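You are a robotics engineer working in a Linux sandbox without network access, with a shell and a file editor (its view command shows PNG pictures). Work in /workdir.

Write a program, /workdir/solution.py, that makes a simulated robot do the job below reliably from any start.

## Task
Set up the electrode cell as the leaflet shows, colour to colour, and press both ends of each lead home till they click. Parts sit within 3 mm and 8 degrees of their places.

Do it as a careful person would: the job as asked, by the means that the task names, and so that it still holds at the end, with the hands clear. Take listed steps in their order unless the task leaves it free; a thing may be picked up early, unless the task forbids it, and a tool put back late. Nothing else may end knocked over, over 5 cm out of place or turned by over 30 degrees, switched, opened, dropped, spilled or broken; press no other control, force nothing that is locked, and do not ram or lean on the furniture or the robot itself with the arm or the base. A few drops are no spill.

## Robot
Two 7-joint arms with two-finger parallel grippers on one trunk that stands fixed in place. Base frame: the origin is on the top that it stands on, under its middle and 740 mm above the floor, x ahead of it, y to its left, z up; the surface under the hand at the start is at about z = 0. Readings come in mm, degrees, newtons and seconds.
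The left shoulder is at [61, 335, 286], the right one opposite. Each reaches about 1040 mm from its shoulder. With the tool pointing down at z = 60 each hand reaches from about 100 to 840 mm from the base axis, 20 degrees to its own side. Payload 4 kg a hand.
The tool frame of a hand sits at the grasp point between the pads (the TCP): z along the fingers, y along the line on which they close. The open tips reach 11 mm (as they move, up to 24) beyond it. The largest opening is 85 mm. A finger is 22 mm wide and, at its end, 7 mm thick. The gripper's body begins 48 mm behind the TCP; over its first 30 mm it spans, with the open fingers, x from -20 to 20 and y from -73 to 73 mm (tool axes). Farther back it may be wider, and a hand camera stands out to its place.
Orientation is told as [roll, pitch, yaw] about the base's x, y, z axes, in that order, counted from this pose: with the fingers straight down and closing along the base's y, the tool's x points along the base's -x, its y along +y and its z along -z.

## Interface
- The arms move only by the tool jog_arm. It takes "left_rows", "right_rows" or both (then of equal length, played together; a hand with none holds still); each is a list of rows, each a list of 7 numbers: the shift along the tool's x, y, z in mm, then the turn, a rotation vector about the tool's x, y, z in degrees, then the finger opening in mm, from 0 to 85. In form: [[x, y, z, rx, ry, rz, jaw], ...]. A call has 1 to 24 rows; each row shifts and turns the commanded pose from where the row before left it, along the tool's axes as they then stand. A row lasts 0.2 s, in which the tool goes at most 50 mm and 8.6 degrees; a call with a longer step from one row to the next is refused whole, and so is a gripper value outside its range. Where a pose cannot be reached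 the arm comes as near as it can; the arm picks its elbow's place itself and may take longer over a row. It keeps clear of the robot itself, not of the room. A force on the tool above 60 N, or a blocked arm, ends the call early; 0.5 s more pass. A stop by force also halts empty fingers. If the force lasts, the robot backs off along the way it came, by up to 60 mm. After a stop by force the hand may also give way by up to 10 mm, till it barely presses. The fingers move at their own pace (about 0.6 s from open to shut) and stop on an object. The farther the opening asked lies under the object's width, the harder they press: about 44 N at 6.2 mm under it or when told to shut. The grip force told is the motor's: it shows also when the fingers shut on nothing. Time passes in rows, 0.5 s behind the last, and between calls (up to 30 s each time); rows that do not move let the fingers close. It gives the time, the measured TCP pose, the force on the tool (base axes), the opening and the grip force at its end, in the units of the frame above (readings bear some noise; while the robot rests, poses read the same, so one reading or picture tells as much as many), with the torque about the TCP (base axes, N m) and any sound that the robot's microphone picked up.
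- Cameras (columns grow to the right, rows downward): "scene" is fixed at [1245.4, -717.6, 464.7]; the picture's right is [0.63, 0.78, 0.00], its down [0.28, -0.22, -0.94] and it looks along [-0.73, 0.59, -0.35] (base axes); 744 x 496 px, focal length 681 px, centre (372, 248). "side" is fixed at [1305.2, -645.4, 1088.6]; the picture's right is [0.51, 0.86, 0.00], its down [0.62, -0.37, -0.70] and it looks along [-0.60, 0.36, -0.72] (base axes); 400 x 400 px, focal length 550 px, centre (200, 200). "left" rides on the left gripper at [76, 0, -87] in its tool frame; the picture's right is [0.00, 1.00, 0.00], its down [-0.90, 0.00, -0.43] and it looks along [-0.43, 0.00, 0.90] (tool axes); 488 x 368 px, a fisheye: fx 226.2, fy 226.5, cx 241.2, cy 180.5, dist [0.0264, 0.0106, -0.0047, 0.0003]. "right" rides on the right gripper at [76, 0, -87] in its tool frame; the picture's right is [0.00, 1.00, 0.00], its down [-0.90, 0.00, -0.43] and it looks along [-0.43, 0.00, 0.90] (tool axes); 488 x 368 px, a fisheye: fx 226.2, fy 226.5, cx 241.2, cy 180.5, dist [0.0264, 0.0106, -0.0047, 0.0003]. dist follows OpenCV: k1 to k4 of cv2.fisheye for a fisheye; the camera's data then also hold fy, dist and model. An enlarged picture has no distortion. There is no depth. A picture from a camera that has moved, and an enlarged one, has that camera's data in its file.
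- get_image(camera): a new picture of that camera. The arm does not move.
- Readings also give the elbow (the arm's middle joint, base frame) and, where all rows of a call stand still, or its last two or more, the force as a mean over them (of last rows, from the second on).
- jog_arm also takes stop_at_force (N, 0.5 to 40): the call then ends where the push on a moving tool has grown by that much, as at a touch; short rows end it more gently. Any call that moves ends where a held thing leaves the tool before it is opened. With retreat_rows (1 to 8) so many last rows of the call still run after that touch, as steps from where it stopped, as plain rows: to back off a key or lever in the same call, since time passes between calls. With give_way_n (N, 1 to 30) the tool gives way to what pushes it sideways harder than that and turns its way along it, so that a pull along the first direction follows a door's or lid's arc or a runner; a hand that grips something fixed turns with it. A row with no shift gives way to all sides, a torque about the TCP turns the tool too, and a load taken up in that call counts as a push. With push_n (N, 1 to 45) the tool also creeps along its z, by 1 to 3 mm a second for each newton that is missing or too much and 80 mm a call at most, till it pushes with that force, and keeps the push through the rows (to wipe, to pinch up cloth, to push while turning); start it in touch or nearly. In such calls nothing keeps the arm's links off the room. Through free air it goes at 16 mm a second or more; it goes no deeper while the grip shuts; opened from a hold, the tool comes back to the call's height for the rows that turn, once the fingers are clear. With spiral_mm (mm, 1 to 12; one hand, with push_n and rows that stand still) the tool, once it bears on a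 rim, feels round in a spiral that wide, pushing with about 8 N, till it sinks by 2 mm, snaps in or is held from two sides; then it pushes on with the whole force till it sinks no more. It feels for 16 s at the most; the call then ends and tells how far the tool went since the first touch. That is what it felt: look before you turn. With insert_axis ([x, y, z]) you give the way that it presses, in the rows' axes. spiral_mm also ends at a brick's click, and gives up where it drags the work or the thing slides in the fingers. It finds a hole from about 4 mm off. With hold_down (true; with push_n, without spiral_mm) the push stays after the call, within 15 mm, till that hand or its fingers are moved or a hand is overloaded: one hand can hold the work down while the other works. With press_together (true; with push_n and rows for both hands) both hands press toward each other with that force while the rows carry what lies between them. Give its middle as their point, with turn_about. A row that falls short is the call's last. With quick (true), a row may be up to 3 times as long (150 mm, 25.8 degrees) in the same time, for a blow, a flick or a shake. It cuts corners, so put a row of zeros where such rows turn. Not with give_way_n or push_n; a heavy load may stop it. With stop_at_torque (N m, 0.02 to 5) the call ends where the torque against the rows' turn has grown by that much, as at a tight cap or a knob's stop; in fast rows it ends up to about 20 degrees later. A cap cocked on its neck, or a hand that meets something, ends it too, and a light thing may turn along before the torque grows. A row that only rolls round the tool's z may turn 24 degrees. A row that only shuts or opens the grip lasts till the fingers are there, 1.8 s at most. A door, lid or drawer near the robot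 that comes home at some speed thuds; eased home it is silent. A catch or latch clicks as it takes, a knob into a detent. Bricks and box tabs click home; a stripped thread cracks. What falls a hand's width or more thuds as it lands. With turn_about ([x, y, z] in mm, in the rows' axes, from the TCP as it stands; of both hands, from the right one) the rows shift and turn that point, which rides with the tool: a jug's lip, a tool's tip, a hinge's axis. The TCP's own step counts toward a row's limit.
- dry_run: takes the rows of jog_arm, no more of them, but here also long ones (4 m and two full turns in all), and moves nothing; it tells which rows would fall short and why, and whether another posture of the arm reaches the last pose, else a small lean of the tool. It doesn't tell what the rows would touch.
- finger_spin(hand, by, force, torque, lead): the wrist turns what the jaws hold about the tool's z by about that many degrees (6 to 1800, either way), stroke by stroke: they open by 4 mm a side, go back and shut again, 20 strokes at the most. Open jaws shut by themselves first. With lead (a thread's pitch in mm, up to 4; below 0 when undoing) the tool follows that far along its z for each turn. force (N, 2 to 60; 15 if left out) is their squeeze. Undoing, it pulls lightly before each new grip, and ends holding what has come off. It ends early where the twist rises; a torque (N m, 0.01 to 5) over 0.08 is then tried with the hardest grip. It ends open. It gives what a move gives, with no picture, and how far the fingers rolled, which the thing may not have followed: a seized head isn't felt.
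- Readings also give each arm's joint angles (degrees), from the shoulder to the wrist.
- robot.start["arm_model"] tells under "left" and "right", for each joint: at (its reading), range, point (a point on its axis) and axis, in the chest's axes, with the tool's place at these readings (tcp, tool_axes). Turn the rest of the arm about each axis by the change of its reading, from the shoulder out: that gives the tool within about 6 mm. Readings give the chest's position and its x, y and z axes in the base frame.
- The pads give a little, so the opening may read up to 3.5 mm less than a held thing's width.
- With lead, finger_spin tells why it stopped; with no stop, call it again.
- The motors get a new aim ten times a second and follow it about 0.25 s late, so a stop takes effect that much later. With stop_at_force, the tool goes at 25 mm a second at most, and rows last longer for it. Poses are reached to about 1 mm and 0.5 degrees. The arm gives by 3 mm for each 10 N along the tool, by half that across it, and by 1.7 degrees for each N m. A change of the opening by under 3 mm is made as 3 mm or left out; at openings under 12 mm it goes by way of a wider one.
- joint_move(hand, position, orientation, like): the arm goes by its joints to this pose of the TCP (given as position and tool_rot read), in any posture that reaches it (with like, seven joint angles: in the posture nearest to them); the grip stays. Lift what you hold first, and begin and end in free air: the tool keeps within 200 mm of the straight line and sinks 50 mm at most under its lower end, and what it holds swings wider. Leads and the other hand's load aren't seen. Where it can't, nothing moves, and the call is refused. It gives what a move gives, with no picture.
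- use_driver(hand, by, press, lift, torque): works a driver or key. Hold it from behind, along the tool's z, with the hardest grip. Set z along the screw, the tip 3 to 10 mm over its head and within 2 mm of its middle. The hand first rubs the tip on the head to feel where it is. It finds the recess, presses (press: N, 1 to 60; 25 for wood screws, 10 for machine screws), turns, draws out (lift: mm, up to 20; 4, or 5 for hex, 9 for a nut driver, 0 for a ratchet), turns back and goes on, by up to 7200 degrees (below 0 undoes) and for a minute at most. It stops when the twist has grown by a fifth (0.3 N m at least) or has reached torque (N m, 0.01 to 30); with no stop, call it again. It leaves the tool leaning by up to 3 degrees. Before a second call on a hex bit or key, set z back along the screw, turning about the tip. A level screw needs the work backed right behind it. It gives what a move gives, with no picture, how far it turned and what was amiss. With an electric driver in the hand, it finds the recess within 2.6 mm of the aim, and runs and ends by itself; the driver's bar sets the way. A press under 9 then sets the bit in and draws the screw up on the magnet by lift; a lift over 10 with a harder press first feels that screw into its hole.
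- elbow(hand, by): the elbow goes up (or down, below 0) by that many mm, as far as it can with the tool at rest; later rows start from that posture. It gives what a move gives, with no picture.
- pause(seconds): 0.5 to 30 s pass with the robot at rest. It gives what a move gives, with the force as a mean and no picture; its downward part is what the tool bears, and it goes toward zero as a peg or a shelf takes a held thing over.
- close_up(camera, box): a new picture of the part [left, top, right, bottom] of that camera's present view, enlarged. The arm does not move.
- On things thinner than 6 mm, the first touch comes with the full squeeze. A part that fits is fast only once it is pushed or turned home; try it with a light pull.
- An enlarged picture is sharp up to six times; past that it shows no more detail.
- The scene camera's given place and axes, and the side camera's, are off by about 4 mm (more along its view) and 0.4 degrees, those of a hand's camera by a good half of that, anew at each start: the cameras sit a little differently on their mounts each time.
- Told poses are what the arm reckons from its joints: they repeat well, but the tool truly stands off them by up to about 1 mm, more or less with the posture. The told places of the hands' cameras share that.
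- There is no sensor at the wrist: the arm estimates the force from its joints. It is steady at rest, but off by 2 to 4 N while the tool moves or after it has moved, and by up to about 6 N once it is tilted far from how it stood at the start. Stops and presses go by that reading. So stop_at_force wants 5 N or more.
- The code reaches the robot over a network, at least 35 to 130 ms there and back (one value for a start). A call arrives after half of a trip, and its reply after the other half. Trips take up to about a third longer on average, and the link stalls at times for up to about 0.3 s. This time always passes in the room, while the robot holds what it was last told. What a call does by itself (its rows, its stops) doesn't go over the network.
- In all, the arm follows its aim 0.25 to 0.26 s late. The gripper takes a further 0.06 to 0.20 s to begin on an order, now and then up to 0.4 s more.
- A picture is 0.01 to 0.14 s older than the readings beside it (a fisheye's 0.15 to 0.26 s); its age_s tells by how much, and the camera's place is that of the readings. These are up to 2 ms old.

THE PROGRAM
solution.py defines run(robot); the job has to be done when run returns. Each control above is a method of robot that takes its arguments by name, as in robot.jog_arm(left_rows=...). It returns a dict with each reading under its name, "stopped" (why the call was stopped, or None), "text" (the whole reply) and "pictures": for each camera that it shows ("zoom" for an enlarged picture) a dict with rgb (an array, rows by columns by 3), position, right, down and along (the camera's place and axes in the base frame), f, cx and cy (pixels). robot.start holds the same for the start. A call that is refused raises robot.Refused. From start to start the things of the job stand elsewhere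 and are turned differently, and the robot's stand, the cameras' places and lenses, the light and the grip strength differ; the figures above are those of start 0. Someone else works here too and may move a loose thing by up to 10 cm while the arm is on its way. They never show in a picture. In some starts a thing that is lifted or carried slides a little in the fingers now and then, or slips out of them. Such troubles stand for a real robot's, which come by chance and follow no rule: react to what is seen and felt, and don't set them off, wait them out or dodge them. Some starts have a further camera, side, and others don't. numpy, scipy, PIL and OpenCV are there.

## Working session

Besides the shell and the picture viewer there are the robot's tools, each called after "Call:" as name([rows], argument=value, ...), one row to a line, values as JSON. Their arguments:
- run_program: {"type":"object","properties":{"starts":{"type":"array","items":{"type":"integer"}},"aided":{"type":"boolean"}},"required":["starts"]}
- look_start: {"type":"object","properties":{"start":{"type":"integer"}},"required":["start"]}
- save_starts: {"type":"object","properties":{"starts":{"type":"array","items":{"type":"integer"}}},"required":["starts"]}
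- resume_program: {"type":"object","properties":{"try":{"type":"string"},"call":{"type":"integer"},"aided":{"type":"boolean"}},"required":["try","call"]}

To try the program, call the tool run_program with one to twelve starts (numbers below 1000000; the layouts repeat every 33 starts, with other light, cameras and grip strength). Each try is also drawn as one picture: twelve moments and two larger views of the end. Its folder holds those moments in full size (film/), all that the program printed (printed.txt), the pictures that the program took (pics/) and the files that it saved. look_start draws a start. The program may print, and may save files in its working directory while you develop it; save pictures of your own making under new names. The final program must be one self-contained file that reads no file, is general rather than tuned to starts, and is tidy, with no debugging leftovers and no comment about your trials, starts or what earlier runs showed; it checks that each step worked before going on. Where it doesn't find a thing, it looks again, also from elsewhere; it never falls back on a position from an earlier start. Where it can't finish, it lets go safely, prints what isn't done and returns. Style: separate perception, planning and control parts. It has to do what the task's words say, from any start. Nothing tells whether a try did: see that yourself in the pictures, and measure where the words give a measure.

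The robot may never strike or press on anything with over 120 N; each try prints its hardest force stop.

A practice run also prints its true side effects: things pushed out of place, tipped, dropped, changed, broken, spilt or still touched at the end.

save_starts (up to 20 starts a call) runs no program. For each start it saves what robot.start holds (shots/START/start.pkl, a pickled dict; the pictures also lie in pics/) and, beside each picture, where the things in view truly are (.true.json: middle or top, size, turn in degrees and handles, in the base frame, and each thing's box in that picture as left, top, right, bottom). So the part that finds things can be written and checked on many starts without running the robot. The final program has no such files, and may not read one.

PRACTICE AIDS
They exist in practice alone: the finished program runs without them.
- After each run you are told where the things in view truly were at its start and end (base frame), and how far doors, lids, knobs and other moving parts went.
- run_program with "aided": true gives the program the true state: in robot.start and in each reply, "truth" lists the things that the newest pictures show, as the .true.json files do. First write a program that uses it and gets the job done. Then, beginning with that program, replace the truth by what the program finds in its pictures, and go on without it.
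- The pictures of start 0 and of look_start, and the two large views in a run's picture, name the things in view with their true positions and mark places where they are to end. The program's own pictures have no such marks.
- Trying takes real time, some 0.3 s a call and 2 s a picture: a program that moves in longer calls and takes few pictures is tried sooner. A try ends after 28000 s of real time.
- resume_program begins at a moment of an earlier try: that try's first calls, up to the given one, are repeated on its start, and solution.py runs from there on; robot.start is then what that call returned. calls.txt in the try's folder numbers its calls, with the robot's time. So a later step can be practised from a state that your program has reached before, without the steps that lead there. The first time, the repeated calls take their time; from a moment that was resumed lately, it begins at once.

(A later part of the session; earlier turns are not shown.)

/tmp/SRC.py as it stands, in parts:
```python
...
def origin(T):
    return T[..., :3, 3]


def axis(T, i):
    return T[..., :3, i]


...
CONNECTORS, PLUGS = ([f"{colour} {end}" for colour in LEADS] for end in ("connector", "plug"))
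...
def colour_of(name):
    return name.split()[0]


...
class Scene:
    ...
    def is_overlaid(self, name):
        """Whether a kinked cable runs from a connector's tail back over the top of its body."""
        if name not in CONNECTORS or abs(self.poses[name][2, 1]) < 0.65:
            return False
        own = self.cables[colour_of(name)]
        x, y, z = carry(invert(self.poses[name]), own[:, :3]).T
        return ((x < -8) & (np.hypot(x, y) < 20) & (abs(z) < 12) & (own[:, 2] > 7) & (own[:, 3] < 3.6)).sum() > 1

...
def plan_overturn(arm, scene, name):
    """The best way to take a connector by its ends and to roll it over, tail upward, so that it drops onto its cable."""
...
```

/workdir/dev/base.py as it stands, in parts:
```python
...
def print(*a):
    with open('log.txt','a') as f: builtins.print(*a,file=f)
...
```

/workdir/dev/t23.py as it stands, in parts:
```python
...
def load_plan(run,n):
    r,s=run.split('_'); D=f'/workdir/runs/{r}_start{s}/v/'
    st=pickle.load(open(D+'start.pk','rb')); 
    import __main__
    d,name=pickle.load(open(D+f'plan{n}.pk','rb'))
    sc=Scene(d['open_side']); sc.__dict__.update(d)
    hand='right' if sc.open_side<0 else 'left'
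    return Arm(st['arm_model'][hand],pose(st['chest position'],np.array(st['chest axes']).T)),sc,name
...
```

```bash
cd /workdir && cat src/h_worker.py src/f_hand.py
```

```text
class Helper:
    """The other hand. It waits out of the way, looks from the side at a connector that is being put on,
    frees a kinked cable, and holds the potentiostat while a plug is pushed in."""

    def __init__(self, hand, working_hand, scene):
        self.hand, self.working_hand, self.scene = hand, working_hand, scene

    def world(self, without=(), closely=False):
        world = self.scene.obstacles(without, other_arm=False)
        world.solids += self.working_hand.solids(closely)
        return world

    def travel(self, stations, posture):
        try:
            return self.hand.travel(self.world(), stations, posture, self.scene.cruise())
        finally:
            self.scene.other_arm = self.hand.solids()

    def park(self):
        hand, world = self.hand, self.world()
        tools = pose([300, -270 * self.scene.open_side, 500], DOWN @ turn(Z, np.arange(0, 360, 30.0)))
        postures, cost = hand.arm.best_postures(tools[:, None], world)
        cost += squeeze(world.room(tools, hand_spheres(85)) - 20) + abs(postures - hand.joints).max(-1)
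        any(self.travel([tools[i]], postures[i]) for i in cheapest(cost)[:4])

    def look(self, target, **wishes):
        """A picture of a place at the working hand's fingertips, if there is a way to see it."""
        hand = self.hand
        for distance in (270, 350):
            for tool, posture in plan_view(hand.arm, self.world(), hand.joints, target, distance, (40, 55, 30), spare=70, **wishes):
                if self.travel([tool], posture):
                    return hand.picture(target, 45)
        return None

    def unthread(self, connector):
        """Pinch the cable below the connector that the working hand holds up, and tug it out of the bore."""
        hand, way = self.hand, -axis(connector, 2)
        hand.grip(STRADDLE)
        for tool, posture in plan_pinch(hand.arm, self.world(closely=True), connector):
            if self.travel([backed(tool, HOVER), tool], posture):
                if hand.feel(tool, 5):
                    hand.grip(0)
                    hand.press(shifted(tool, 7.5 * way), way, hand.force, 6, 1)
                    hand.grip(STRADDLE)
                hand.go(backed(tool, HOVER), 15)
                break
        self.park()

    @contextmanager
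    def holding(self, advance):
        """Bear down on the potentiostat, clear of the working hand as that goes on by the advance."""
        hand, scene = self.hand, self.scene
        try:
            hand.grip(0)
            room = self.world(["potentiostat"])
            room.solids += placed(pose(advance), self.working_hand.solids())
            places = carry(scene.poses["potentiostat"], block([30, 70, 110], [15, 40], [84]))
            for tool, posture in plan_touch(hand.arm, room, places):
                if self.travel([backed(tool, 30), tool], posture):
                    if not hand.feel(backed(tool, -6), 2.5):
                        hand.hold_down(25)
                    break
            yield
        finally:
            hand.go(backed(hand.aim, 40), 15)
            self.park()


class Worker:
    """Takes parts and puts them where they belong."""

    def __init__(self, hand, helper, scene, observer):
        self.hand, self.helper, self.scene, self.observer = hand, helper, scene, observer
        self.held = None                # the part's pose in the tool frame
        self.source = None              # the tool pose and the posture at which it was taken
        self.width = 0.0                # and the opening then

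    def travel(self, stations, posture, world=None, cruise=None):
        if not self.hand.travel(world or self.scene.obstacles(), stations, posture, self.scene.cruise() if cruise is None else cruise):
            raise Trouble("the hand finds no way")

    @contextmanager
    def gripping(self, tool, gape):
        """Come the last of the way to a pose with open fingers; should the grip go wrong, open and back out."""
        hand = self.hand
        try:
            hand.feel(hand.line_up(tool, axis(tool, 2), (36, 20)))
            if gap(hand.pose, tool)[0] > 2.5:
                raise Trouble("something is under the fingers")
            yield
        except Trouble:
            self.scene.misses.append(tool)
            if hand.jaw < gape:
                hand.feel(tool)
                hand.grip(gape)
            hand.go(backed(tool, HOVER), 10)
            raise

    def lift(self, height):
        """Go straight up, unless what is held is caught on something."""
        top = shifted(self.hand.aim, height * Z)
        if not any(self.hand.feel(top, 5, 12) for _ in range(2)):
            raise Trouble("the load is caught")

    def take(self, name, plan):
        """Grip a part and lift it clear."""
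        hand, scene, how = self.hand, self.scene, HANDLING[sort_of(name)]
        expected = scene.poses[name]
        tool = expected @ plan.grasp
        hand.grip(plan.gape)
        self.travel([backed(tool, HOVER), tool], plan.pick_posture)
        if not self.observer.refine(name):
            scene.misses.append(tool)
            raise Trouble(f"the {name} isn't where it was")
        tool = shifted(tool, (origin(scene.poses[name]) - origin(expected)) * [1, 1, 0])
        with self.gripping(tool, plan.gape):
            hand.grip(how.hold)
            if not how.width - 3.5 < hand.opening < how.width + 1.5 + plan.gape - how.gape:
                raise Trouble(f"the fingers don't hold the {name}")
            held, self.width = centred(name, invert(hand.pose) @ scene.poses[name]), min(hand.opening, how.width)
            self.lift(how.lift + 10)
        self.held, self.source, hand.load = held, (tool, plan.pick_posture), load_spheres(name, held)
        del scene.poses[name]
        scene.unrack(name)
        self.check_grip(name)

    def holds(self, name):
        """Whether the part is in the fingers; if it has slipped out, it is taken to lie below them."""
        how = HANDLING[sort_of(name)]
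        if self.held is not None and self.hand.opening < (how.width + how.hold) / 2 - 0.5:
            self.scene.lose(name, origin(self.hand.pose @ self.held))
            self.held = self.hand.load = None
        return self.held is not None

    def check_grip(self, name):
        if not self.holds(name):
            raise Trouble(f"the {name} has slipped out")
        if name != "magnet" and self.hand.opening < self.width - 2:
            raise Trouble(f"the {name} has slid to the edge of the pads")

    def let_go(self, name, opening):
        """Open and back out. Then open so that no cable stays in the fingers."""
        hand = self.hand
        self.scene.poses[name] = hand.pose @ self.held
        hand.grip(opening)
        self.held = hand.load = None
        hand.go(backed(hand.aim, 20), 7)
        hand.go(backed(hand.aim, 30))
        if sort_of(name) in TAILS:
            hand.grip(45)

    def drop_magnet(self):
        """The glass leaves the fingers barely room to open: close them again to feel whether the magnet has dropped."""
        hand, how = self.hand, HANDLING["magnet"]
        for wider in (0, 4, 9, 9):
            hand.grip(how.leave + wider)
            hand.rest()
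            hand.grip(how.hold - 2)
            if hand.opening < how.hold + 2:
                return
            hand.go(backed(hand.aim, wider / 3))
        raise Trouble("the magnet stays in the fingers")

    def put_down(self, name, tool, posture):
        """Carry the held part to a free spot, where the tool has this pose, and leave it there."""
        hand, lift = self.hand, HANDLING[sort_of(name)].lift
        self.travel([shifted(tool, (lift + 10) * Z), tool], posture, self.scene.tethered(name))
        if not self.holds(name):
            raise Trouble(f"the {name} has slipped out")
        with suppress(Trouble):                           # a part that has swung in the fingers touches early
            hand.feel(shifted(hand.line_up(tool, -Z, (lift + 4, lift)), -1.5 * Z), 2)
        hand.ease(-Z)
        self.let_go(name, hand.opening + 12)

    def put_back(self, name):
        """Leave the part where it was taken from; if there is no way there, below the hand."""
        with suppress(Trouble):
            if self.holds(name):
                self.put_down(name, *self.source)
        if self.holds(name):
            self.hand.feel(shifted(self.hand.aim, (self.source[0][2, 3] - self.hand.aim[2, 3]) * Z), 5)
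            self.let_go(name, self.hand.opening + 12)

    def fetch(self, name, plan, whole=False):
        """Move a part to a free spot; if it is the end of a lead, perhaps with the whole of that."""
        self.take(name, plan)
        if whole:
            self.lay_out(name, plan)
        self.put_down(name, plan.goal @ invert(self.held), plan.place_posture)
        if not whole:
            self.scene.laid.append((name, plan.goal))

    def hoist(self, name, plan):
        """Lift an end of a lead by its cable, and lay it out elsewhere."""
        hand, scene = self.hand, self.scene
        hand.grip(CORD_GAPE)
        self.travel([backed(plan.tool, HOVER), plan.tool], plan.pick_posture)
        with self.gripping(plan.tool, CORD_GAPE):
            hand.grip(0)
            self.lift(50)
            if hand.opening < 0.8:
                raise Trouble("the fingers don't hold the cable")
        try:
            world, height = scene.tethered(name, plan.hang - 2 * KINDS[name].size, [name]), max(plan.hang + 60, 190)
            hand.feel(hand.arm.raised(hand.aim, height), 5, 12)
            hand.load = np.array([[*(hand.aim[2, :3] * -depth + 20 * Z), 15] for depth in np.arange(15, plan.hang - 15, 20)])
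            self.travel([hand.arm.raised(plan.touchdown, height), plan.touchdown, plan.release], plan.place_posture, world, 0)
            hand.rest(1.5)
            hand.feel(plan.touchdown, 5, 10)
            hand.feel(plan.release, 5, 10)
        finally:
            scene.lose(name, origin(hand.pose) + origin(plan.touchdown - plan.release) * 0.7)
            hand.load = None
            hand.grip(30)
            hand.go(backed(hand.aim, 50), 15)

    def lay_out(self, name, plan):
        """Lift a lead clear by the end that is held, and let its other end down in the open, slowly so that it
        doesn't swing. Otherwise that end would be dragged against the potentiostat."""
        hand, scene, other = self.hand, self.scene, other_end(name)
        for stops, posture in plan_layout(hand.arm, scene, name, self.held, plan):
            if hand.travel(scene.obstacles(), stops, posture, scene.cruise()):
                for stop, tool in enumerate(stops[1:]):
                    self.check_grip(name)
                    if stop == 2 and name in scene.threaded:
                        self.helper.unthread(hand.pose @ self.held)
                    hand.go(tool, 14)
                    scene.poses[other] = pose(carry(tool @ self.held, DROOP[sort_of(name)]) * [1, 1, 0]) @ KINDS[other].rests[0].attitude
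                    scene.lifted.add(colour_of(name))
                return self.check_grip(name)

    def present(self, name, plan):
        """Carry the held part to just before its seat. Gives the tool pose at which it is in there, and the way in."""
        scene, observer, how = self.scene, self.observer, HANDLING[sort_of(name)]
        for _ in range(3):
            tool, way = plan.goal @ invert(self.held), -axis(plan.goal, 2)
            self.travel([shifted(tool, -(how.entry + STANDOFF) * way), tool], plan.place_posture, scene.tethered(name))
            self.check_grip(name)
            seat, before = scene.seat(name), self.held
            self.held = observer.sight(name, before, self.helper) if sort_of(name) in TAILS else observer.in_hand(name, before)
            self.hand.load = load_spheres(name, self.held)
            if np.less(gap(before, self.held), (6, 6)).all():
                return shifted(plan.goal, origin(scene.seat(name) - seat)) @ invert(self.held), way
            plan = self.replan(name)
        raise Trouble(f"the {name} keeps moving in the fingers")

    def replan(self, name):
        """A way into its seat for a part as it is held now."""
        plan = plan_seat(self.hand.arm, self.scene, name, invert(self.held), self.hand.joints)
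        if plan.cost == np.inf:
            raise Trouble(f"the {name} has moved in the fingers")
        return plan

    def steadied(self, name, advance):
        return self.helper.holding(advance) if sort_of(name) == "plug" else nullcontext()

    def insert(self, name, plan):
        """Carry the held part to its seat, put it in and let go. Tells whether it clicked."""
        hand, how = self.hand, HANDLING[sort_of(name)]
        tool, way = self.present(name, plan)
        start, clicks = hand.aim, hand.link.clicks
        with self.steadied(name, origin(tool - start)):
            try:
                (self.mate if sort_of(name) in TAILS else self.push_in)(name, tool, way)
            except Trouble:
                self.scene.misses.append(tool)
                hand.go(start, 5)
                raise
            self.let_go(name, hand.jaw if name == "magnet" else how.leave)
        return hand.link.clicks > clicks

    def push_in(self, name, tool, way):
        """Take the tool along the way to the pose at which the held part is in its seat."""
        hand, how = self.hand, HANDLING[sort_of(name)]
        home = hand.line_up(tool, way, (how.entry + 9, how.entry + 3))
        if name == "magnet":
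            hand.feel(home, 2)
        else:
            hand.feel(shifted(home, 4 * way), 2)
            if origin(tool - hand.pose) @ way > 2:
                hand.seek(way)
            hand.ease(way)
        if origin(tool - hand.pose) @ way > 2.5:
            raise Trouble(f"the {name} doesn't go in")
        if name == "magnet":
            self.drop_magnet()

    def mate(self, name, tool, way):
        """Find the seat of the held end by light touches round where it is expected, and a last firm one, and push it in."""
        hand, how = self.hand, HANDLING[sort_of(name)]
        inside, clicks = 0.8 * how.entry + 0.3, hand.link.clicks
        for touch, force in [*enumerate([6] * (4 if name in CONNECTORS else 8)), (0, 22)]:
            goal = shifted(tool, frame(way, X + Z) @ heading(137.5 * touch) * 1.15 * np.sqrt(touch))
            hand.go(shifted(goal, -(how.entry + 13) * way), 5)
            hand.go(shifted(hand.line_up(goal, way, (how.entry + 8, how.entry + 3)), -(how.entry + 1.5) * way))
            idle = hand.force
            hand.press(shifted(goal, -(inside - 1) * way), way, idle, force, 1.5)
            self.check_grip(name)
            if origin(goal - hand.pose) @ way < inside:
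                hand.press(shifted(goal, 4 * way), way, idle, 30)
                hand.rest()
                if name in PLUGS and hand.link.clicks == clicks:        # a loop of cable may have got in between
                    break
                return hand.ease(way)
            hand.go(shifted(hand.aim, -10 * way), 5)
        raise Trouble(f"the {name} doesn't go in")

    def press_home(self, name):
        """Press on an end that is in its seat; tells whether it clicked, or is as far in as it goes."""
        hand, way, clicks = self.hand, -axis(self.scene.seat(name), 2), self.hand.link.clicks
        gape, hold = (18, 7) if sort_of(name) == "plug" else (0, 0)
        hand.grip(gape)
        for tool, posture in plan_press(hand.arm, self.scene, name):
            start = shifted(tool, -max(12, self.scene.standout(name) + 8) * way)
            if hand.travel(self.scene.obstacles(), [backed(start, HOVER), start], posture, self.scene.cruise()):
                with self.steadied(name, origin(tool - hand.pose)):
                    with self.gripping(start, gape):
                        hand.grip(hold)
                    firm = hand.press(shifted(tool, 7 * way), way, hand.force, 32)
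                    hand.rest()
                    hand.go(shifted(hand.pose, -4 * way), 5)
                    hand.grip(gape)
                    hand.go(backed(hand.aim, HOVER), 10)
                return firm or hand.link.clicks > clicks
        return False

    def drag(self, opening, start, end, posture):
        """Touch the magnet's top with a fingertip, and drag it along. One that leans is touched early."""
        hand = self.hand
        hand.grip(opening)
        self.travel([backed(start, HOVER), start], posture)
        aim, idle = hand.line_up(start, axis(start, 2), (52, 46)), hand.force
        hand.feel(backed(aim, -3), 2)
        if -3 < hand.pose[2, 3] - start[2, 3] < 14:
            hand.press(shifted(start, -3 * Z), -Z, idle, 5, 1)
            for _ in range(4):
                rest = origin(end - hand.pose) * [1, 1, 0]
                if norm(rest) > 0.5:
                    hand.go(shifted(hand.aim, rest), 2)
        hand.go(backed(hand.aim, 8), 4)
        hand.go(backed(hand.aim, HOVER), 15)


# ======================================================================================
# Control
# ======================================================================================

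class Link:
    """The robot, with its newest reply and readings, and a count of the clicks that it heard."""

    def __init__(self, robot):
        self.robot, self.reply, self.readings, self.clicks = robot, robot.start, dict(robot.start), 0

    def call(self, control, **arguments):
        try:
            self.reply = getattr(self.robot, control)(**arguments)
        except self.robot.Refused as refusal:
            raise Trouble(f"{control} was refused: {refusal}") from None
        self.readings.update(self.reply)
        self.clicks += bool(re.search(r"heard:.*(snap|click)", self.reply["text"]))
        return self.reply

    def colour_cast(self, camera):
        return colour_cast(self.call("get_image", camera=camera)["pictures"][camera]["rgb"])

    def close_up(self, camera, place, radius):
        """An enlarged picture of a ball round a place, which is given in the camera's frame."""
        lens = self.robot.start["pictures"][camera]
        half, size = lens["f"] * np.arctan(radius / norm(place)), np.array(lens["rgb"].shape[1::-1])
        spot = np.clip(project(place, *optics(lens)), min(half, 60), size - min(half, 60))
        corners = np.r_[np.maximum(spot - half, 0), np.minimum(spot + half, size)]
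        return self.call("close_up", camera=camera, box=[int(round(c)) for c in corners])["pictures"]["zoom"]


class SceneCamera:
    """The fixed camera, which sees from the side what a hand's camera sees from above."""

    def __init__(self, link):
        self.link, self.told = link, camera_pose(link.robot.start["pictures"]["scene"])
        self.correction, self.cast = np.eye(4), link.colour_cast("scene")

    def picture(self, target, radius):
        picture = self.link.close_up("scene", carry(invert(self.correction @ self.told), target), radius)
        return View(picture, self.correction, self.cast)


class Hand:
    """One arm with its gripper and camera."""

    def __init__(self, link, name):
        start = link.robot.start
        self.link, self.name = link, name
        self.arm = Arm(start["arm_model"][name], pose(start["chest position"], np.array(start["chest axes"]).T))
        self.correction = np.eye(4)     # from the camera's told place to its true one
        self.cast = np.ones(3)
        self.aim = self.pose            # the commanded pose
        self.jaw = min(self.opening, 85.0)
        self.load = None                # spheres round what is held

    def reading(self, what):
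        return self.link.readings[f"{self.name}_{what}"]

    @property
    def pose(self):
        R = Rotation.from_euler("xyz", self.reading("tool_rot"), degrees=True).as_matrix()
        return pose(self.reading("position"), R @ DOWN)

    @property
    def joints(self):
        return np.radians(self.reading("joint angles"))

    @property
    def opening(self):
        return self.reading("opening")

    @property
    def force(self):
        return np.array(self.reading("force"))

    def spheres(self):
        return hand_spheres(self.opening, self.load)

    def solids(self, closely=False):
        """This arm as an obstacle for the other."""
        tool, points, _ = self.arm.forward(self.joints)
        limbs = [post(a - 50 * unit(b - a), b + 50 * unit(b - a), 60) for a, b in (points[[1, 3]], points[[3, 5]])]
        fingers = [box([-22, 22], [-76, 76], [-110, -20]), *finger_solids(self.opening)] if closely else [
            box([-22, 22], [-76, 76], [-110, 25])]
        return limbs + placed(tool, [post(-360 * Z, -100 * Z, 60), box([-62, 106], [-28, 28], [-140, -75]), *fingers])

    def jog(self, rows, **options):
        rows = [[float(v) for v in row] + [float(self.jaw)] for row in rows]
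        return self.link.call("jog_arm", **{f"{self.name}_rows": rows}, **options)

    def follow(self, path, **options):
        """Go through these poses; tells whether the arm got to the last one."""
        for first in range(0, len(path), 24):
            poses = np.array([self.aim, *path[first:first + 24]])
            steps = invert(poses[:-1]) @ poses[1:]
            reply = self.jog(np.c_[origin(steps), rotvec(steps[:, :3, :3])], **options)
            if reply["stopped"] or "out of reach" in reply["text"]:
                self.aim = self.pose
                if "on the row's line" in reply["text"]:
                    line = np.concatenate([straight(a, b, 0.2) for a, b in zip(poses, poses[1:])])
                    nearest, way = line[norm(origin(line - self.pose)).argmin()], unit(origin(poses[-1] - poses[0]))
                    self.aim = shifted(nearest, way * (origin(self.pose - nearest) @ way))
                return False
            self.aim = poses[-1]
        return True

    def go(self, goal, step=45.0, **options):
        return self.follow(straight(self.aim, goal, step), **options)

    def feel(self, goal, step=2.5, force=6.0):
        """Go slowly till the tool touches something; tells whether it got there untouched."""
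        return self.go(goal, step, stop_at_force=force)

    def line_up(self, goal, way, distances):
        """Come along a line to these distances before a goal. The arm lags behind its aim, steadily
        while it keeps its way: gives the aim that takes the tool to the goal."""
        aim = goal
        for distance in distances:
            if not self.feel(shifted(aim, -distance * way), 5):
                raise Trouble("something is in the hand's way")
            aim = self.aim @ invert(self.pose) @ goal
        return aim

    def seek(self, way):
        """Feel round, pressing lightly, for the hole whose rim the load bears on."""
        self.jog(np.zeros((2, 6)), push_n=8, spiral_mm=4, insert_axis=(way @ self.pose[:3, :3]).tolist())
        self.aim = self.pose

    def press(self, goal, way, idle, limit, step=2.0):
        """Push on step by step till it clicks, or the force has grown from the idle one by the limit,
        or the tool is at the goal. Tells whether the limit was reached."""
        clicks = self.link.clicks
        for _ in range(40):
            push = (idle - self.force) @ way
            if self.link.clicks > clicks or push > limit or origin(self.pose - goal) @ way > 0:
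                break
            sideways = self.force - idle + way * push
            self.go(shifted(self.aim, step * way + unit(sideways) * np.clip(norm(sideways) / 8 - 0.4, 0, 0.8)))
        return push > limit

    def hold_down(self, force):
        self.jog(np.zeros((2, 6)), push_n=force, hold_down=True)
        self.aim = self.pose

    def ease(self, way):
        """Take back the part of the aim that only presses along this way."""
        self.go(shifted(self.aim, way * min(origin(self.pose - self.aim) @ way, 0)))

    def rest(self, seconds=0.5):
        self.link.call("pause", seconds=seconds)

    def grip(self, jaw):
        self.jaw = float(np.clip(jaw, 0, 85))
        self.jog([np.zeros(6)])

    def joint_move(self, goal, posture):
        angles = Rotation.from_matrix(goal[:3, :3] @ DOWN).as_euler("xyz", degrees=True)
        reply = self.link.call("joint_move", hand=self.name, position=origin(goal).tolist(),
                               orientation=angles.tolist(), like=np.degrees(posture).tolist())
        arrived = not reply["stopped"] and max(gap(self.pose, goal)) < 6
        self.aim = goal if arrived else self.pose
        return arrived

    def travel(self, world, stations, posture, cruise=0.0):
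        """Go clear of everything to the first of the stations; tells whether there was a way."""
        if max(gap(self.aim, self.pose)) > 2.5:
            self.aim = self.pose
        for _ in range(3):
            start = self.aim
            for legs in plan_route(self.arm, world, self.spheres(), start, self.joints, stations, posture, cruise):
                try:
                    if all(self.follow(T) if like is None else self.joint_move(T, like) for T, like in legs):
                        return True
                except Trouble:
                    pass
                if self.link.reply["stopped"]:
                    raise Trouble("the arm was stopped on its way")
                if gap(start, self.aim)[0] > 0:
                    break
            else:
                if not self.get_free(world):
                    break
        return False

    def get_free(self, world):
        """Leave a tight place, or a strained posture; tells whether the hand went anywhere."""
        if world.room(self.aim, self.spheres()) < 12:
            return self.feel(shifted(self.aim, 60 * Z), 5, 10)
        escape = plan_escape(self.arm, world, self.spheres(), self.joints)
        with suppress(Trouble):
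            return escape is not None and self.joint_move(*escape)
        return False

    def view(self, picture):
        return View(picture, self.pose @ self.correction @ invert(self.pose), self.cast)

    def picture(self, target, radius):
        """An enlarged picture of a ball round the target."""
        self.rest()
        return self.view(self.link.close_up(self.name, carry(invert(self.pose @ CAMERA), target), radius))
```

```bash
cd /workdir && cat src/c_things.py && cat dev/t26.py && cat dev/t23.py | head -30
```

```text
# ---- The things of the job. Each has a frame whose z points up as it stands, or back as it goes in ----

LEADS = ("blue", "green", "red")
CONNECTORS, PLUGS = ([f"{colour} {end}" for colour in LEADS] for end in ("connector", "plug"))
HOLES = {"yellow": (-13.4, 13.4), "blue": (13.4, 13.4), "red": (13.4, -13.4), "green": (-13.4, -13.4)}
SOCKETS = {"green": 28.0, "red": 70.0, "blue": 112.0}
RACK = {"red": -60.0, "yellow": -20.0, "green": 20.0, "blue": 60.0}
RING = np.array([-75.0, 0, 35])         # the middle of the ring's floor on the potentiostat
TAILS = {"connector": [17.0, 0, 4.7], "plug": [0.0, 0, 23]}           # where the cable leaves each end of a lead
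CABLE = 340.0                           # how far apart those ends may be taken
TABLE = ((-60.0, 1100.0), (-420.0, 420.0))

# Where each part belongs, in the order of the leaflet: on which thing, and how in that thing's frame.
SEATS = {
    "glass": ("potentiostat", pose(RING)),
    "magnet": ("glass", pose([0, 0, 4])),
    "lid": ("potentiostat", pose(RING + 52 * Z)),
    **{f"{colour} electrode": ("lid", pose([x, y, 36])) for colour, (x, y) in HOLES.items()},
    **{f"{colour} connector": (f"{colour} electrode", pose([0, 0, 24.5])) for colour in LEADS},
    **{f"{colour} plug": ("potentiostat", pose([SOCKETS[colour], -74.3, 48], turn(X, 90))) for colour in LEADS},
}


class Rest(NamedTuple):
    """One way in which a thing may rest, and the round mark by which it is spotted then."""
    attitude: np.ndarray                # its pose, with the mark straight above the origin
    height: float                       # of the mark
    look: str
    radius: float
    inner: float = 0.0                  # of a mark that is a ring
    turns: int = 1                      # how many headings to try
    reach: float = 6.0
    spread: tuple = (4, 4, 1, 0.3, 0.3, 15)


class Kind(NamedTuple):
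    model: list
    solids: list                        # its body first
    rests: list
    size: float                         # radius of a ball that holds it
    enough: float = 0.42                # the share of its outline that shows it beyond doubt
    patience: int = 1                   # how many times more marks to try for a faint thing


def lying(colour, radius):
    return Rest(pose(radius * Z, turn(Y, 90)), radius, colour, 8, turns=8, spread=(5, 5, 2, 8, 8, 25))


def electrode(colour):
    radius, look, top = (2.6, "light", 26) if colour == "yellow" else (1.7, "yellow", 24)
    return Kind([(rod(-14 * Z, 14 * Z, 5.9), colour), (rod(14 * Z, top * Z, radius), look)],
                [post(-14 * Z, 14 * Z, 6), post(-58 * Z, -14 * Z, 3), post(14 * Z, top * Z, radius)],
                [Rest(pose(68 * Z), 72, colour, 7, spread=(4, 4, 1.5, 1, 1, 0.01)), lying(colour, 6)], 30)


def holder(colours):
    """The holder with these electrodes in it."""
    heads = [(rod([RACK[c], 0, 54], [RACK[c], 0, 82], 5.9), c) for c in colours]
    return Kind([(block([-82, 82], [-20.5, 20.5], [54]), "light"), *heads],
                [box([-83, 83], [-22, 22], [0, 55]), box([-89, 89], [-36, 36], [0, 10])],
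                [Rest(pose(-RACK[c] * X), 72, c, 7, 0, 30, 10, (5, 5, 1, 0.1, 0.1, 8)) for c in colours[:2]], 100, 0.3)


def connector(colour):
    return Kind([(rod(-10.5 * Z, 10.5 * Z, 7.5), colour)],
                [post(-10.5 * Z, 10.5 * Z, 7.5), post([7, 0, 4.7], [17, 0, 4.7], 2.4)],
                [lying(colour, 7.5), Rest(pose(10.5 * Z), 12, colour, 8, spread=(4, 4, 2, 5, 5, 0.01))], 20)


def plug(colour):
    return Kind([(rod(-14 * Z, 14 * Z, 6), colour), (rod(14 * Z, 23 * Z, 3.6, 2.3), colour),
                 (rod(-27.5 * Z, -14 * Z, 1.7), "light")],
                [post(-14 * Z, 14 * Z, 6), post(-28 * Z, -14 * Z, 1.8), post(14 * Z, 24 * Z, 3)], [lying(colour, 6)], 30)


KINDS = {
    "potentiostat": Kind(
        [(rod(RING, RING + 11 * Z, 34.3), "dark"), (disc(RING + 11 * Z, 28.5), "pale"),
         (block([-139.4, 30], [-59.7, 59.7], [35]), "light"), (block([0, 139.4], [-59.7, 59.7], [83.5]), "light")],
        [box([-140, 140], [-60, 60], [0, 35]), box([0, 140], [-60.5, 60], [0, 84]), post(RING, RING + 11 * Z, 34.5),
         post([-75, 45, 35], [-75, 45, 111], 4)],
        [Rest(pose([75, 0, 0]), 46, "dark", 34.3, 28.5, 24, 20, (6, 6, 0.3, 0.05, 0.05, 10))], 160),
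    "leaflet": Kind(
        [(np.array([[x, y, z] for x in (-210, 210) for y, z in ((-96, 2), (56, 263))], float), "light")],
        [(pose([0, -20, 132], turn(X, -30.2)), np.array([214, 8, 156]), False), box([-214, 214], [-50, 100], [0, 70]),
         box([-214, 214], [10, 100], [0, 180])],
        [], 260),
    "holder": holder(list(HOLES)),
    "glass": Kind(
        [(disc(60 * Z, 28), "pale"), (disc(60 * Z, 25), "dim")], [post(0 * Z, 60 * Z, 28)],
        [Rest(pose(), 60, "pale", 28.3, 24.7, reach=4, spread=(4, 4, 1, 0.3, 0.3, 0.01))], 45),
    "magnet": Kind(
        [(np.r_[rod(1 * Z, 10 * Z, 9.5), rod(0 * Z, 11 * Z, 8.4)], "light")], [post(0 * Z, 11 * Z, 9.5)],
        [Rest(pose(), 8, "light", 10, spread=(4, 4, 1, 0.3, 0.3, 0.01)),
         Rest(pose([-5.5, 0, 9.5], turn(Y, 90)), 12, "light", 9, turns=7, spread=(4, 4, 1, 0.3, 0.3, 20))], 15, 0.6),
    "lid": Kind(
        [(rod(8 * Z, 22 * Z, 30), "light"), *((block([4.7 * s, 9.4 * s], [28, 52.7], [14, 22]), "light") for s in (-1, 1)),
         *((disc([x, y, 22], 9), colour) for colour, (x, y) in HOLES.items())],
        [post(0 * Z, 22 * Z, 30), box([-10, 10], [25, 53], [13, 22])],
        [Rest(pose(), 20, "light", 30, turns=12, reach=8)], 55),
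    **{f"{colour} electrode": electrode(colour) for colour in HOLES},
    **{f"{colour} connector": connector(colour) for colour in LEADS},
    **{f"{colour} plug": plug(colour) for colour in LEADS},
}
FALLEN_GLASS = KINDS["glass"]._replace(
    model=[(rod(0 * Z, 60 * Z, 28), "pale"), (disc(4 * Z, 25), "dim"), (disc(60 * Z, 25), "dim")], enough=0.28, patience=4,
    rests=[Rest(pose([-30, 0, 28], turn(Y, 90)), 28, "pale", 30, turns=12, reach=8, spread=(4, 4, 1, 2, 2, 15))])
RINGS = {colour: (disc([x, -60.5, 48], 11.2, Y), colour) for colour, x in SOCKETS.items()}
FRONT = [*RINGS.values(), KINDS["potentiostat"].model[-1]]
GLASS_FLOOR = [(disc(4 * Z, 25), "dim")]
MAGNET_IN_GLASS = [(KINDS["magnet"].model[0][0], "pale")]


def beside(body, view, places):
    """Which of these places a view shows clear of a connector's body."""
    free = np.ones(view.size[::-1], np.uint8)
    cv2.fillConvexPoly(free, cv2.convexHull(np.int32(view.project(carry(body, rod(-11 * Z, 11 * Z, 8))))), 0)
    x, y = np.moveaxis(np.clip(view.project(places), 0, view.size - 1).astype(int), -1, 0)
    return free[y, x]


def stub_scores(body, colour, views, stubs):
    """How well the views bear out a cable, from -1 to 1, on each of these rows of places beside a connector's body."""
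    cables = [sum((1 + (lead == colour)) * view.sample(LOOKS[lead][0], stubs) for lead in LEADS) for view in views]
    return (np.array([beside(body, view, stubs) for view in views]) * (np.array(cables) - 1)).mean((0, 2))


def threaded_end(body, colour, views):
    """A kinked cable may run out through its connector's bore. If so: by how much to flip the body for that to be its lower end."""
    flip, roll, slant = grid([0, 180], np.arange(0, 360, 45), [90, 78, 66, 54])
    stubs = carry(body @ spin(X, flip), -8 * Z - np.arange(4.0, 14)[:, None] * heading(roll, slant)[:, None])
    shown = np.array([beside(body, view, stubs) for view in views]) * (stubs[..., 2] > 0)
    bare = 1 - np.array([view.sample(LOOKS[colour][0], stubs) for view in views])
    score = (shown * (1 - 3 * bare)).sum((0, 2)) / (shown.sum((0, 2)) + 4)
    return [flip[score.argmax()]] if score.max() > 0.55 else []


def bore_vote(body, colour, views):
    """How clearly the views show a hole in a connector's lower end or none in its upper one; below 0 if it is the reverse."""
    bearing, radius = grid(np.arange(0, 360, 20), [0.8, 1.6, 2.4, 3.0, 4.6, 5.6])
    vote, rim = 0.0, radius > 4
    for view in views:
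        facing = unit(view.eye - origin(body)) @ axis(body, 2)
        places = carry(body, heading(bearing) * radius[:, None] + block([-1, 0, 1], [-1, 0, 1], [np.copysign(10.5, facing)])[:, None])
        shade = np.log(view.sample(0, places) + 5)
        depth = np.max(np.percentile(shade[:, rim], 12, axis=1) - np.percentile(shade[:, ~rim], 20, axis=1))
        if np.median(view.sample(LOOKS[colour][0], places[:, rim]) * view.shows(places[:, rim])) > 0.7:
            vote -= np.interp(facing, [-0.55, -0.35, 0.35, 0.55], [-1, 0, 0, 1]) * np.clip(10 * depth - 0.8, -1, 2)
    return vote


def find_tail(body, colour, views, flips):
    """Turn a connector's body so that its tail is where the views show one. Also tells how much
    better that is than a tail at the other end."""
    flip, roll = grid(flips, np.arange(0, 360, 6))
    poses = body @ spin(X, flip) @ spin(Z, roll)
    along, around = grid(np.arange(-9.0, 2), np.arange(0, 360, 45))
    score = stub_scores(body, colour, views, carry(poses, TAILS["connector"] + along[:, None] * X + 1.2 * heading(around)[:, [2, 0, 1]]))
    best = score.argmax()
    return poses[best], score[best] - 1.3 * score[flip != flip[best]].max(initial=0)


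def is_wedged(body, colour, views):
    """Whether a cable leaves its connector on two opposite sides: it is then folded back and jammed in the body."""
    roll, station, slant = grid(np.arange(0, 360, 10), np.arange(-9.0, 10, 2), [-30, 0, 30])
    roots = 7.5 * heading(roll) + station[:, None] * Z
    score = stub_scores(body, colour, views, carry(body, roots[:, None] + np.arange(1.5, 11)[:, None] * heading(roll, slant)[:, None]))
    return score[angle(heading(roll), heading(roll[score.argmax()])) > 120].max() > 0.12


def find_leaflet(views, open_side):
    """The leaflet is too large for one view: try it everywhere along the wall, against all of them."""
    x, y, yaw = grid(np.arange(150, 960, 24), np.arange(60, 380, 20), np.arange(-42, 43, 7))
    guesses = pose(np.c_[x, -open_side * y, 0 * x], turn(Z, yaw + 90 + 90 * open_side))
    model = KINDS["leaflet"].model
    places, outward, _ = outline(model, np.array([0, -500, 420]), 32)
    score = 0
    for view in views:
        inside, outside = (carry(guesses, places + side * outward) for side in (-18, 18))
        step = np.log((view.sample(0, inside) + 15) / (view.sample(0, outside) + 15))
        score = score + (np.tanh(2 * step) * view.shows(inside) * view.shows(outside)).sum(1)
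    return best_fit(model, views, guesses[np.argsort(score)[-3:]], (15, 15, 1, 0.1, 0.1, 5), 25)


def sort_of(name):
    return name.split()[-1]


def colour_of(name):
    return name.split()[0]


def ends_of(colour):
    return [f"{colour} plug", f"{colour} connector"]


def other_end(name):
    return next(end for end in ends_of(colour_of(name)) if end != name)


def middle(name, T):
    return carry(T, KINDS[name].model[0][0].mean(0))


def is_upright(T):
    return abs(T[2, 2]) > 0.7


def mark(names, name, belongs):
    (names.add if belongs else names.discard)(name)


def around(place, reach):
    return [(place[i] - reach, place[i] + reach) for i in (0, 1)]


class Scene:
    """Where the things are believed to be."""

    def __init__(self, open_side):
        self.open_side, self.kinds, self.poses = open_side, dict(KINDS), {}
        self.seated, self.racked = set(), list(HOLES)
        self.hints = {}                 # where to look first for things whose pose isn't known
        self.doubtful = set()           # ends of leads that are too covered to tell how they lie
        self.wedged = set()             # connectors that are jammed on a tight fold of their cable
        self.threaded = set()           # connectors whose cable runs out through the bore
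        self.lifted = set()             # colours of the leads that have hung free, and so can't be wedged
        self.cables = {}                # by colour, places on the leads round the end that was inspected last
        self.other_arm = []
        self.laid = []                  # names of parts and the poses that they were moved to
        self.misses = []                # tool poses at which taking a part, or putting it in, went wrong
        self.fixed = [post([60, y, 0], [60, y, 335], 52) for y in (-330, 330)]          # the robot's own columns
        self.fixed += [post(0 * Z, 150 * Z, 75), post(0 * Z, 1000 * Z, 30), box([-430, -230], [-999, 999], [0, 1500]),
                       box([-999, 2000], sorted([-420 * open_side, -620 * open_side]), [0, 1500])]      # and the walls

    def solids(self, names):
        return [solid for name in names if name in self.poses for solid in placed(self.poses[name], KINDS[name].solids)]

    def obstacles(self, without=(), floor=0.0, other_arm=True):
        unknown = [] if "leaflet" in self.poses else [box([150, 1150], [-600, 600], [0, 270])]
        things = self.solids(name for name in self.poses
                             if name not in without and (name in self.seated or sort_of(name) not in TAILS))
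        return Obstacles(self.fixed + self.other_arm * other_arm + unknown + things, floor)

    def tethered(self, name, hang=0.0, without=()):
        """The obstacles for a hand that holds a part, or holds its cable so far from it."""
        world = self.obstacles(without)
        if sort_of(name) in TAILS and other_end(name) in self.seated:
            world.leash = origin(self.poses[other_end(name)]), CABLE - hang
        return world

    def cruise(self):
        """The height above which no cable hangs."""
        return 175.0 if any(sort_of(name) == "connector" for name in self.seated) else 0.0

    def ground(self, name):
        """The height of what a thing stands on."""
        line = self.poses[name][:3, 3] * [1, 1, 0] + np.arange(0.5, self.poses[name][2, 3] + 2)[:, None] * Z
        return float((Obstacles(self.solids(["potentiostat", "holder"])).distance(line) < 0).sum())

    def note(self, name, T):
        """Put a thing down as being at this pose; what it carries goes along."""
        for part in self.seated:
            if SEATS[part][0] == name:
                self.note(part, T @ invert(self.poses[name]) @ self.poses[part])
        self.poses[name] = T
        if name == "holder":
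            self.poses.update({f"{colour} electrode": T @ pose([RACK[colour], 0, 68]) for colour in self.racked})

    def lose(self, name, place):
        if name not in ("potentiostat", "holder"):        # those stay in the way till they are found
            self.poses.pop(name, None)
        self.hints[name] = place * [1, 1, 0]

    def unrack(self, name):
        self.racked = [colour for colour in self.racked if f"{colour} electrode" != name]
        self.kinds["holder"] = holder(self.racked)

    def seat(self, name):
        host, seat = SEATS[name]
        return self.poses[host] @ seat

    def standout(self, name):
        """How far an end of a lead was seen to stand out of its seat."""
        return max((invert(self.seat(name)) @ self.poses[name])[2, 3], 0)

    def is_proud(self, name):
        return self.standout(name) > (3.5 if name in PLUGS else 2.5)

    def stubs(self):
        """The first stretch of cable of each connector that is on, where that is still straight."""
        return Obstacles([solid for name in self.seated.intersection(CONNECTORS)
                          for solid in placed(self.poses[name], [post(TAILS["connector"], TAILS["connector"] + 21 * X, 2)])], -np.inf)

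    def strands(self, name):
        """Places on the leads that may get in the way as this part is taken, with the costs of snagging them and of
        touching them. The least tug at a cable that hangs from the cell pulls the lid off."""
        if sort_of(name) not in TAILS:
            return []
        own, touch = self.cables[colour_of(name)], 12 if self.wedged else 1
        own = own[Obstacles(self.solids([name]), -np.inf).distance(own[:, :3]) > 7]
        return [(own[own[:, 3] <= 3.6], 1.5, touch), (own[own[:, 3] > 3.6], 14, touch),
                *((self.cables[colour], 60 if f"{colour} connector" in self.seated else 14, touch)
                  for colour in LEADS if colour != colour_of(name))]

    def is_overlaid(self, name):
        """Whether a kinked cable runs from a connector's tail back over the top of its body."""
        if name not in CONNECTORS or abs(self.poses[name][2, 1]) < 0.65:
            return False
        own = self.cables[colour_of(name)]
        x, y, z = carry(invert(self.poses[name]), own[:, :3]).T
        return ((x < -8) & (np.hypot(x, y) < 20) & (abs(z) < 12) & (own[:, 2] > 7) & (own[:, 3] < 3.6)).sum() > 1

    def cord(self, name, views):
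        """How the cable runs from an end of a lead."""
        tails = self.poses[name][None]
        if sort_of(name) == "connector" and name in self.doubtful:
            flip, roll = grid([0, 180], np.arange(0, 360, 15))
            tails = tails @ spin(X, flip) @ spin(Z, roll)
        return trace_cable(colour_of(name), views, Obstacles(self.solids(["potentiostat", name])),
                           carry(tails, TAILS[sort_of(name)]), axis(tails, 2 if sort_of(name) == "plug" else 0))

    def find_ends(self, colour, views):
        """Note the loose ends of a lead that are among the places on it; gives their names."""
        loose, found = [name for name in ends_of(colour) if name not in self.seated], {}
        seats = Obstacles([solid for name in (*ends_of(colour), f"{colour} electrode")
                           for solid in placed(self.seat(name), KINDS[name].solids)], -np.inf)
        thick = self.cables[colour]
        thick = thick[(thick[:, 3] > 3.6) & (seats.distance(thick[:, :3]) > 6)]
        attitudes = frame(np.r_[heading(*grid(np.arange(0, 360, 45), [0, -40, 40])), [Z, -Z]], [0.3, 0.5, 0.1])
        for _ in range(3):
            if len(thick):
                near = norm(thick[:, :3] - thick[thick[:, 3].argmax(), :3]) < 25
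                guesses, thick = pose(thick[near, :3].mean(0), attitudes), thick[~near]
                fits = {name: best_fit(KINDS[name].model, views, guesses, (4, 4, 4, 20, 20, 20), 6) for name in loose}
                name = max(loose, key=lambda name: fits[name][1])
                if fits[name][1] > found.get(name, 0.3):
                    self.poses[name], found[name] = fits[name]
        for name, share in found.items():
            margin = np.inf
            if sort_of(name) == "connector":
                vote = bore_vote(self.poses[name], colour, views)
                ends = [0, 180] if abs(vote) < 0.7 else [180 * (vote < 0)]
                flips = [flip for flip in threaded_end(self.poses[name], colour, views) if flip in ends or abs(vote) < 1.4]
                self.poses[name], margin = find_tail(self.poses[name], colour, views, flips or ends)
                mark(self.threaded, name, flips)
                mark(self.wedged, name, colour not in self.lifted and is_wedged(self.poses[name], colour, views))
            mark(self.doubtful, name, margin < 0.08 or share < KINDS[name].enough)
        return list(found)

    def search(self, name, views, area=TABLE, most=4):
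        """Where in the views a thing may be, as (pose, share of its outline seen), best first."""
        kind, found = self.kinds[name], []
        others = [other for other in self.poses if other != name]
        screens = Obstacles(self.fixed + self.solids(other for other in others if other in self.seated
                                                     or other == "leaflet" or "electrode" in other and name != "holder"))
        supports = Obstacles(self.solids(other for other in others if other in ("potentiostat", "holder")))
        for rest in kind.rests:
            marks = [(*spot, view) for view in views for spot in spots(view, rest.look, rest.height, rest.radius, rest.inner, area)]
            tried = 0
            for _, place, view in sorted(marks, key=lambda one: -one[0]):
                ray = np.linspace(place, view.eye, 200)
                if tried == most * kind.patience or screens.distance(ray[6:], 5).min() < 2:
                    continue
                inside = np.flatnonzero(supports.distance(ray - rest.height * Z + Z, 5) < 0) if rest.height < 30 else []
                if len(inside) and supports.distance(ray, 5).min() < 0:         # it lies on top of something
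                    if name == "glass":                                         # but that would roll off
                        continue
                    place = ray[inside[-1]]
                guesses = pose(place - rest.height * Z, turn(Z, np.arange(rest.turns) * 360 / rest.turns)) @ rest.attitude
                found.append(best_fit(kind.model, [view], guesses, rest.spread, rest.reach))
                tried += 1
        found.sort(key=lambda one: -one[1])
        return [(T, share) for i, (T, share) in enumerate(found)
                if all(norm(origin(T) - origin(better)) > 12 for better, _ in found[:i])]
exec(open('/workdir/dev/t23.py').read().split("if __name__")[0])
for a in sys.argv[1:]:
    run,n=a.split(':'); arm,sc,name=load_plan(run,n); T=sc.poses[name]
    G,h=grasps(name,T,0.2); print(a,origin(T),axis(T,2),'tail',axis(T,0),len(G),is_overhung(sc,name))
    p,c=pick_costs(arm,sc,name,T@G,22); print(' pick finite',np.isfinite(c).sum(),(c+h).min()); t=time.time()
    hp=handy_poses(arm,sc,name); print(" ideal",hp[1].min()); f=plan_fetch(arm,sc,name,*hp); print(' fetch',f.cost,f.goal is not None and (origin(f.goal),np.degrees(np.arctan2(f.goal[1,2],f.goal[0,2])).round()),'install',plan_install(arm,sc,name).cost,f'{time.time()-t:.1f}s')
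exec(open('/workdir/dev/l.py').read())
def load_plan(run,n):
    r,s=run.split('_'); D=f'/workdir/runs/{r}_start{s}/v/'
    st=pickle.load(open(D+'start.pk','rb')); 
    import __main__
    d,name=pickle.load(open(D+f'plan{n}.pk','rb'))
    sc=Scene(d['open_side']); sc.__dict__.update(d)
    hand='right' if sc.open_side<0 else 'left'
    return Arm(st['arm_model'][hand],pose(st['chest position'],np.array(st['chest axes']).T)),sc,name
if __name__=='__main__':
  for a in sys.argv[1:]:
    run,n=a.split(':'); arm,sc,name=load_plan(run,n)
    poses,cost=handy_poses(arm,sc,name)
    print(a,name,sc.seated&set(CONNECTORS))
    P=poses.reshape(12,-1,4,4) if False else poses
    yaw=np.degrees(np.arctan2(P[:,1,2],P[:,0,2])).round()
    ys=sorted(set(yaw)); print('z-heading     ',' '.join(f'{y:5.0f}' for y in ys))
    for pl in np.unique(origin(P)[:,:2].round(),axis=0):
        m=(norm(origin(P)[:,:2]-pl)<2)
        print(f'{pl}'.ljust(14),' '.join(f'{cost[m&(yaw==y)][0]:5.1f}' for y in ys))
```

```bash
cd /workdir && cat dev/l.py && cat > dev/t50.py <<'EOF'
exec(open('/workdir/dev/t23.py').read().split("if __name__")[0])
import glob
for f in sorted(glob.glob('/workdir/runs/06[0-4]_start*/v/plan*.pk')+glob.glob('/workdir/runs/05[5-9]_start*/v/plan*.pk')):
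    r=f.split('/')[3].replace('start',''); n=f.split('plan')[-1][:-3]
    try: arm,sc,name=load_plan(r,n)
    except Exception as e: continue
    if name not in CONNECTORS or name not in sc.poses or colour_of(name) not in sc.cables: continue
    T=sc.poses[name]
    if sc.is_overlaid(name):
        t=time.time(); p=plan_overturn(arm,sc,name)
        print(r,n,name,'tail',axis(T,0).round(2),'axis',axis(T,2).round(2),'cost %.1f'%p.cost,'doubt',name in sc.doubtful,'%.1fs'%(time.time()-t), p.goal is not None and (axis(p.goal,0).round(2), origin(p.goal).round()))
EOF
python3 dev/t50.py
```

```text
exec(open('/workdir/dev/lib.py').read().split("if __name__")[0])
np.set_printoptions(precision=2,suppress=True,linewidth=200)
RUNS=[f'019_start{i}' for i in(0,2,3,7,9,11,12,14)]+[f'018_start{i}' for i in(1,10,17)]
055_82 645 red connector tail [-0.66  0.63 -0.41] axis [-0.62 -0.77 -0.16] cost 9.9 doubt False 0.8s (array([ 0.35,  0.53, -0.77]), array([ 460., -333.,   22.]))
055_82 673 red connector tail [-0.46  0.75 -0.47] axis [-0.74 -0.62 -0.27] cost 10.2 doubt False 0.8s (array([ 0.11,  0.69, -0.72]), array([ 460., -333.,   22.]))
055_86 1006 red connector tail [ 0.88 -0.11  0.47] axis [ 0.16  0.98 -0.08] cost 11.2 doubt False 0.6s (array([-0.  , -0.23, -0.97]), array([ 631., -333.,   22.]))
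055_86 1034 red connector tail [ 0.88 -0.2   0.44] axis [0.18 0.98 0.1 ] cost 70.4 doubt False 0.6s (array([-0.16, -0.11, -0.98]), array([ 511., -333.,   22.]))
055_86 663 red connector tail [ 0.94 -0.11  0.31] axis [0.11 0.99 0.03] cost inf doubt False 0.0s False
055_86 693 red connector tail [ 0.94 -0.14  0.31] axis [ 0.16  0.99 -0.03] cost inf doubt False 0.1s False
055_86 747 red connector tail [ 0.91 -0.24  0.33] axis [0.25 0.97 0.01] cost inf doubt False 0.0s False
055_86 774 red connector tail [ 0.89 -0.46  0.07] axis [ 0.46  0.87 -0.16] cost inf doubt False 0.0s False
055_86 803 red connector tail [ 0.88 -0.33  0.34] axis [0.33 0.94 0.05] cost inf doubt False 0.0s False
055_86 830 red connector tail [ 0.89 -0.31  0.33] axis [0.31 0.95 0.06] cost inf doubt False 0.0s False
055_86 857 red connector tail [ 0.88 -0.36  0.32] axis [ 0.43  0.88 -0.18] cost inf doubt False 0.0s False
055_86 884 red connector tail [ 0.91 -0.41  0.07] axis [ 0.41  0.91 -0.06] cost inf doubt False 0.0s False
055_86 914 red connector tail [ 0.9  -0.38  0.2 ] axis [0.38 0.92 0.04] cost inf doubt False 0.0s False
055_86 947 red connector tail [0.9  0.4  0.14] axis [-0.18  0.66 -0.73] cost 85.8 doubt False 0.6s (array([ 0.17,  0.08, -0.98]), array([ 631., -333.,   22.]))
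060_115 1141 red connector tail [ 0.95  0.09 -0.3 ] axis [ 0.1  -1.   -0.01] cost inf doubt False 0.0s False
060_115 1174 red connector tail [ 0.88  0.11 -0.45] axis [ 0.16 -0.98  0.07] cost inf doubt False 0.0s False
060_115 1203 red connector tail [ 0.9   0.08 -0.43] axis [ 0.13 -0.99  0.07] cost inf doubt False 0.0s False
060_115 1288 red connector tail [-0.14 -0.92 -0.36] axis [-0.99  0.09  0.15] cost inf doubt False 0.0s False
060_115 1321 red connector tail [ 0.14 -0.93 -0.34] axis [-0.99 -0.14  0.  ] cost inf doubt False 0.0s False
060_115 1351 red connector tail [ 0.1  -0.98 -0.19] axis [-0.97 -0.13  0.19] cost inf doubt False 0.0s False
060_115 1380 red connector tail [ 0.59 -0.73 -0.34] axis [-0.79 -0.61 -0.05] cost inf doubt False 0.2s False
060_115 786 green connector tail [-0.46 -0.8  -0.39] axis [-0.87  0.49  0.  ] cost inf doubt False 0.0s False
060_115 880 red connector tail [ 0.6  -0.79 -0.13] axis [-0.79 -0.61  0.07] cost 9.7 doubt False 0.4s (array([ 0.3 ,  0.24, -0.92]), array([ 643., -331.,   22.]))
060_115 918 red connector tail [ 0.73 -0.63 -0.26] axis [-0.62 -0.77  0.13] cost 11.7 doubt False 0.4s (array([ 0.29,  0.41, -0.87]), array([ 583., -331.,   22.]))
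060_116 519 red connector tail [-0.73 -0.68  0.03] axis [-0.68  0.73 -0.05] cost inf doubt False 0.0s False
060_125 444 blue connector tail [-0.16  0.96  0.24] axis [-0.99 -0.16 -0.01] cost 10.3 doubt False 0.8s (array([ 0.01,  0.02, -1.  ]), array([ 458., -298.,   22.]))
060_126 891 red connector tail [ 0.82 -0.43 -0.38] axis [-0.44 -0.89  0.06] cost inf doubt False 0.0s False
060_130 419 green connector tail [-0.95 -0.03 -0.31] axis [ 0.02 -1.    0.05] cost inf doubt False 0.0s False
060_130 447 green connector tail [-0.91 -0.32 -0.25] axis [ 0.32 -0.95  0.03] cost inf doubt False 0.0s False
060_130 475 green connector tail [-0.93  0.31 -0.21] axis [-0.32 -0.94  0.05] cost inf doubt False 0.0s False
060_130 504 green connector tail [-0.97  0.08  0.22] axis [-0.07 -1.    0.06] cost inf doubt False 0.0s False
060_130 531 green connector tail [0.05 0.99 0.11] axis [-1.    0.05  0.02] cost 9.8 doubt False 0.9s (array([ 0.07, -0.14, -0.99]), array([ 341., -259.,   22.]))
060_130 748 green connector tail [ 0.38  0.91 -0.16] axis [-0.81  0.24 -0.54] cost 12.1 doubt False 0.9s (array([ 0.36, -0.23, -0.91]), array([ 341., -259.,   22.]))
```

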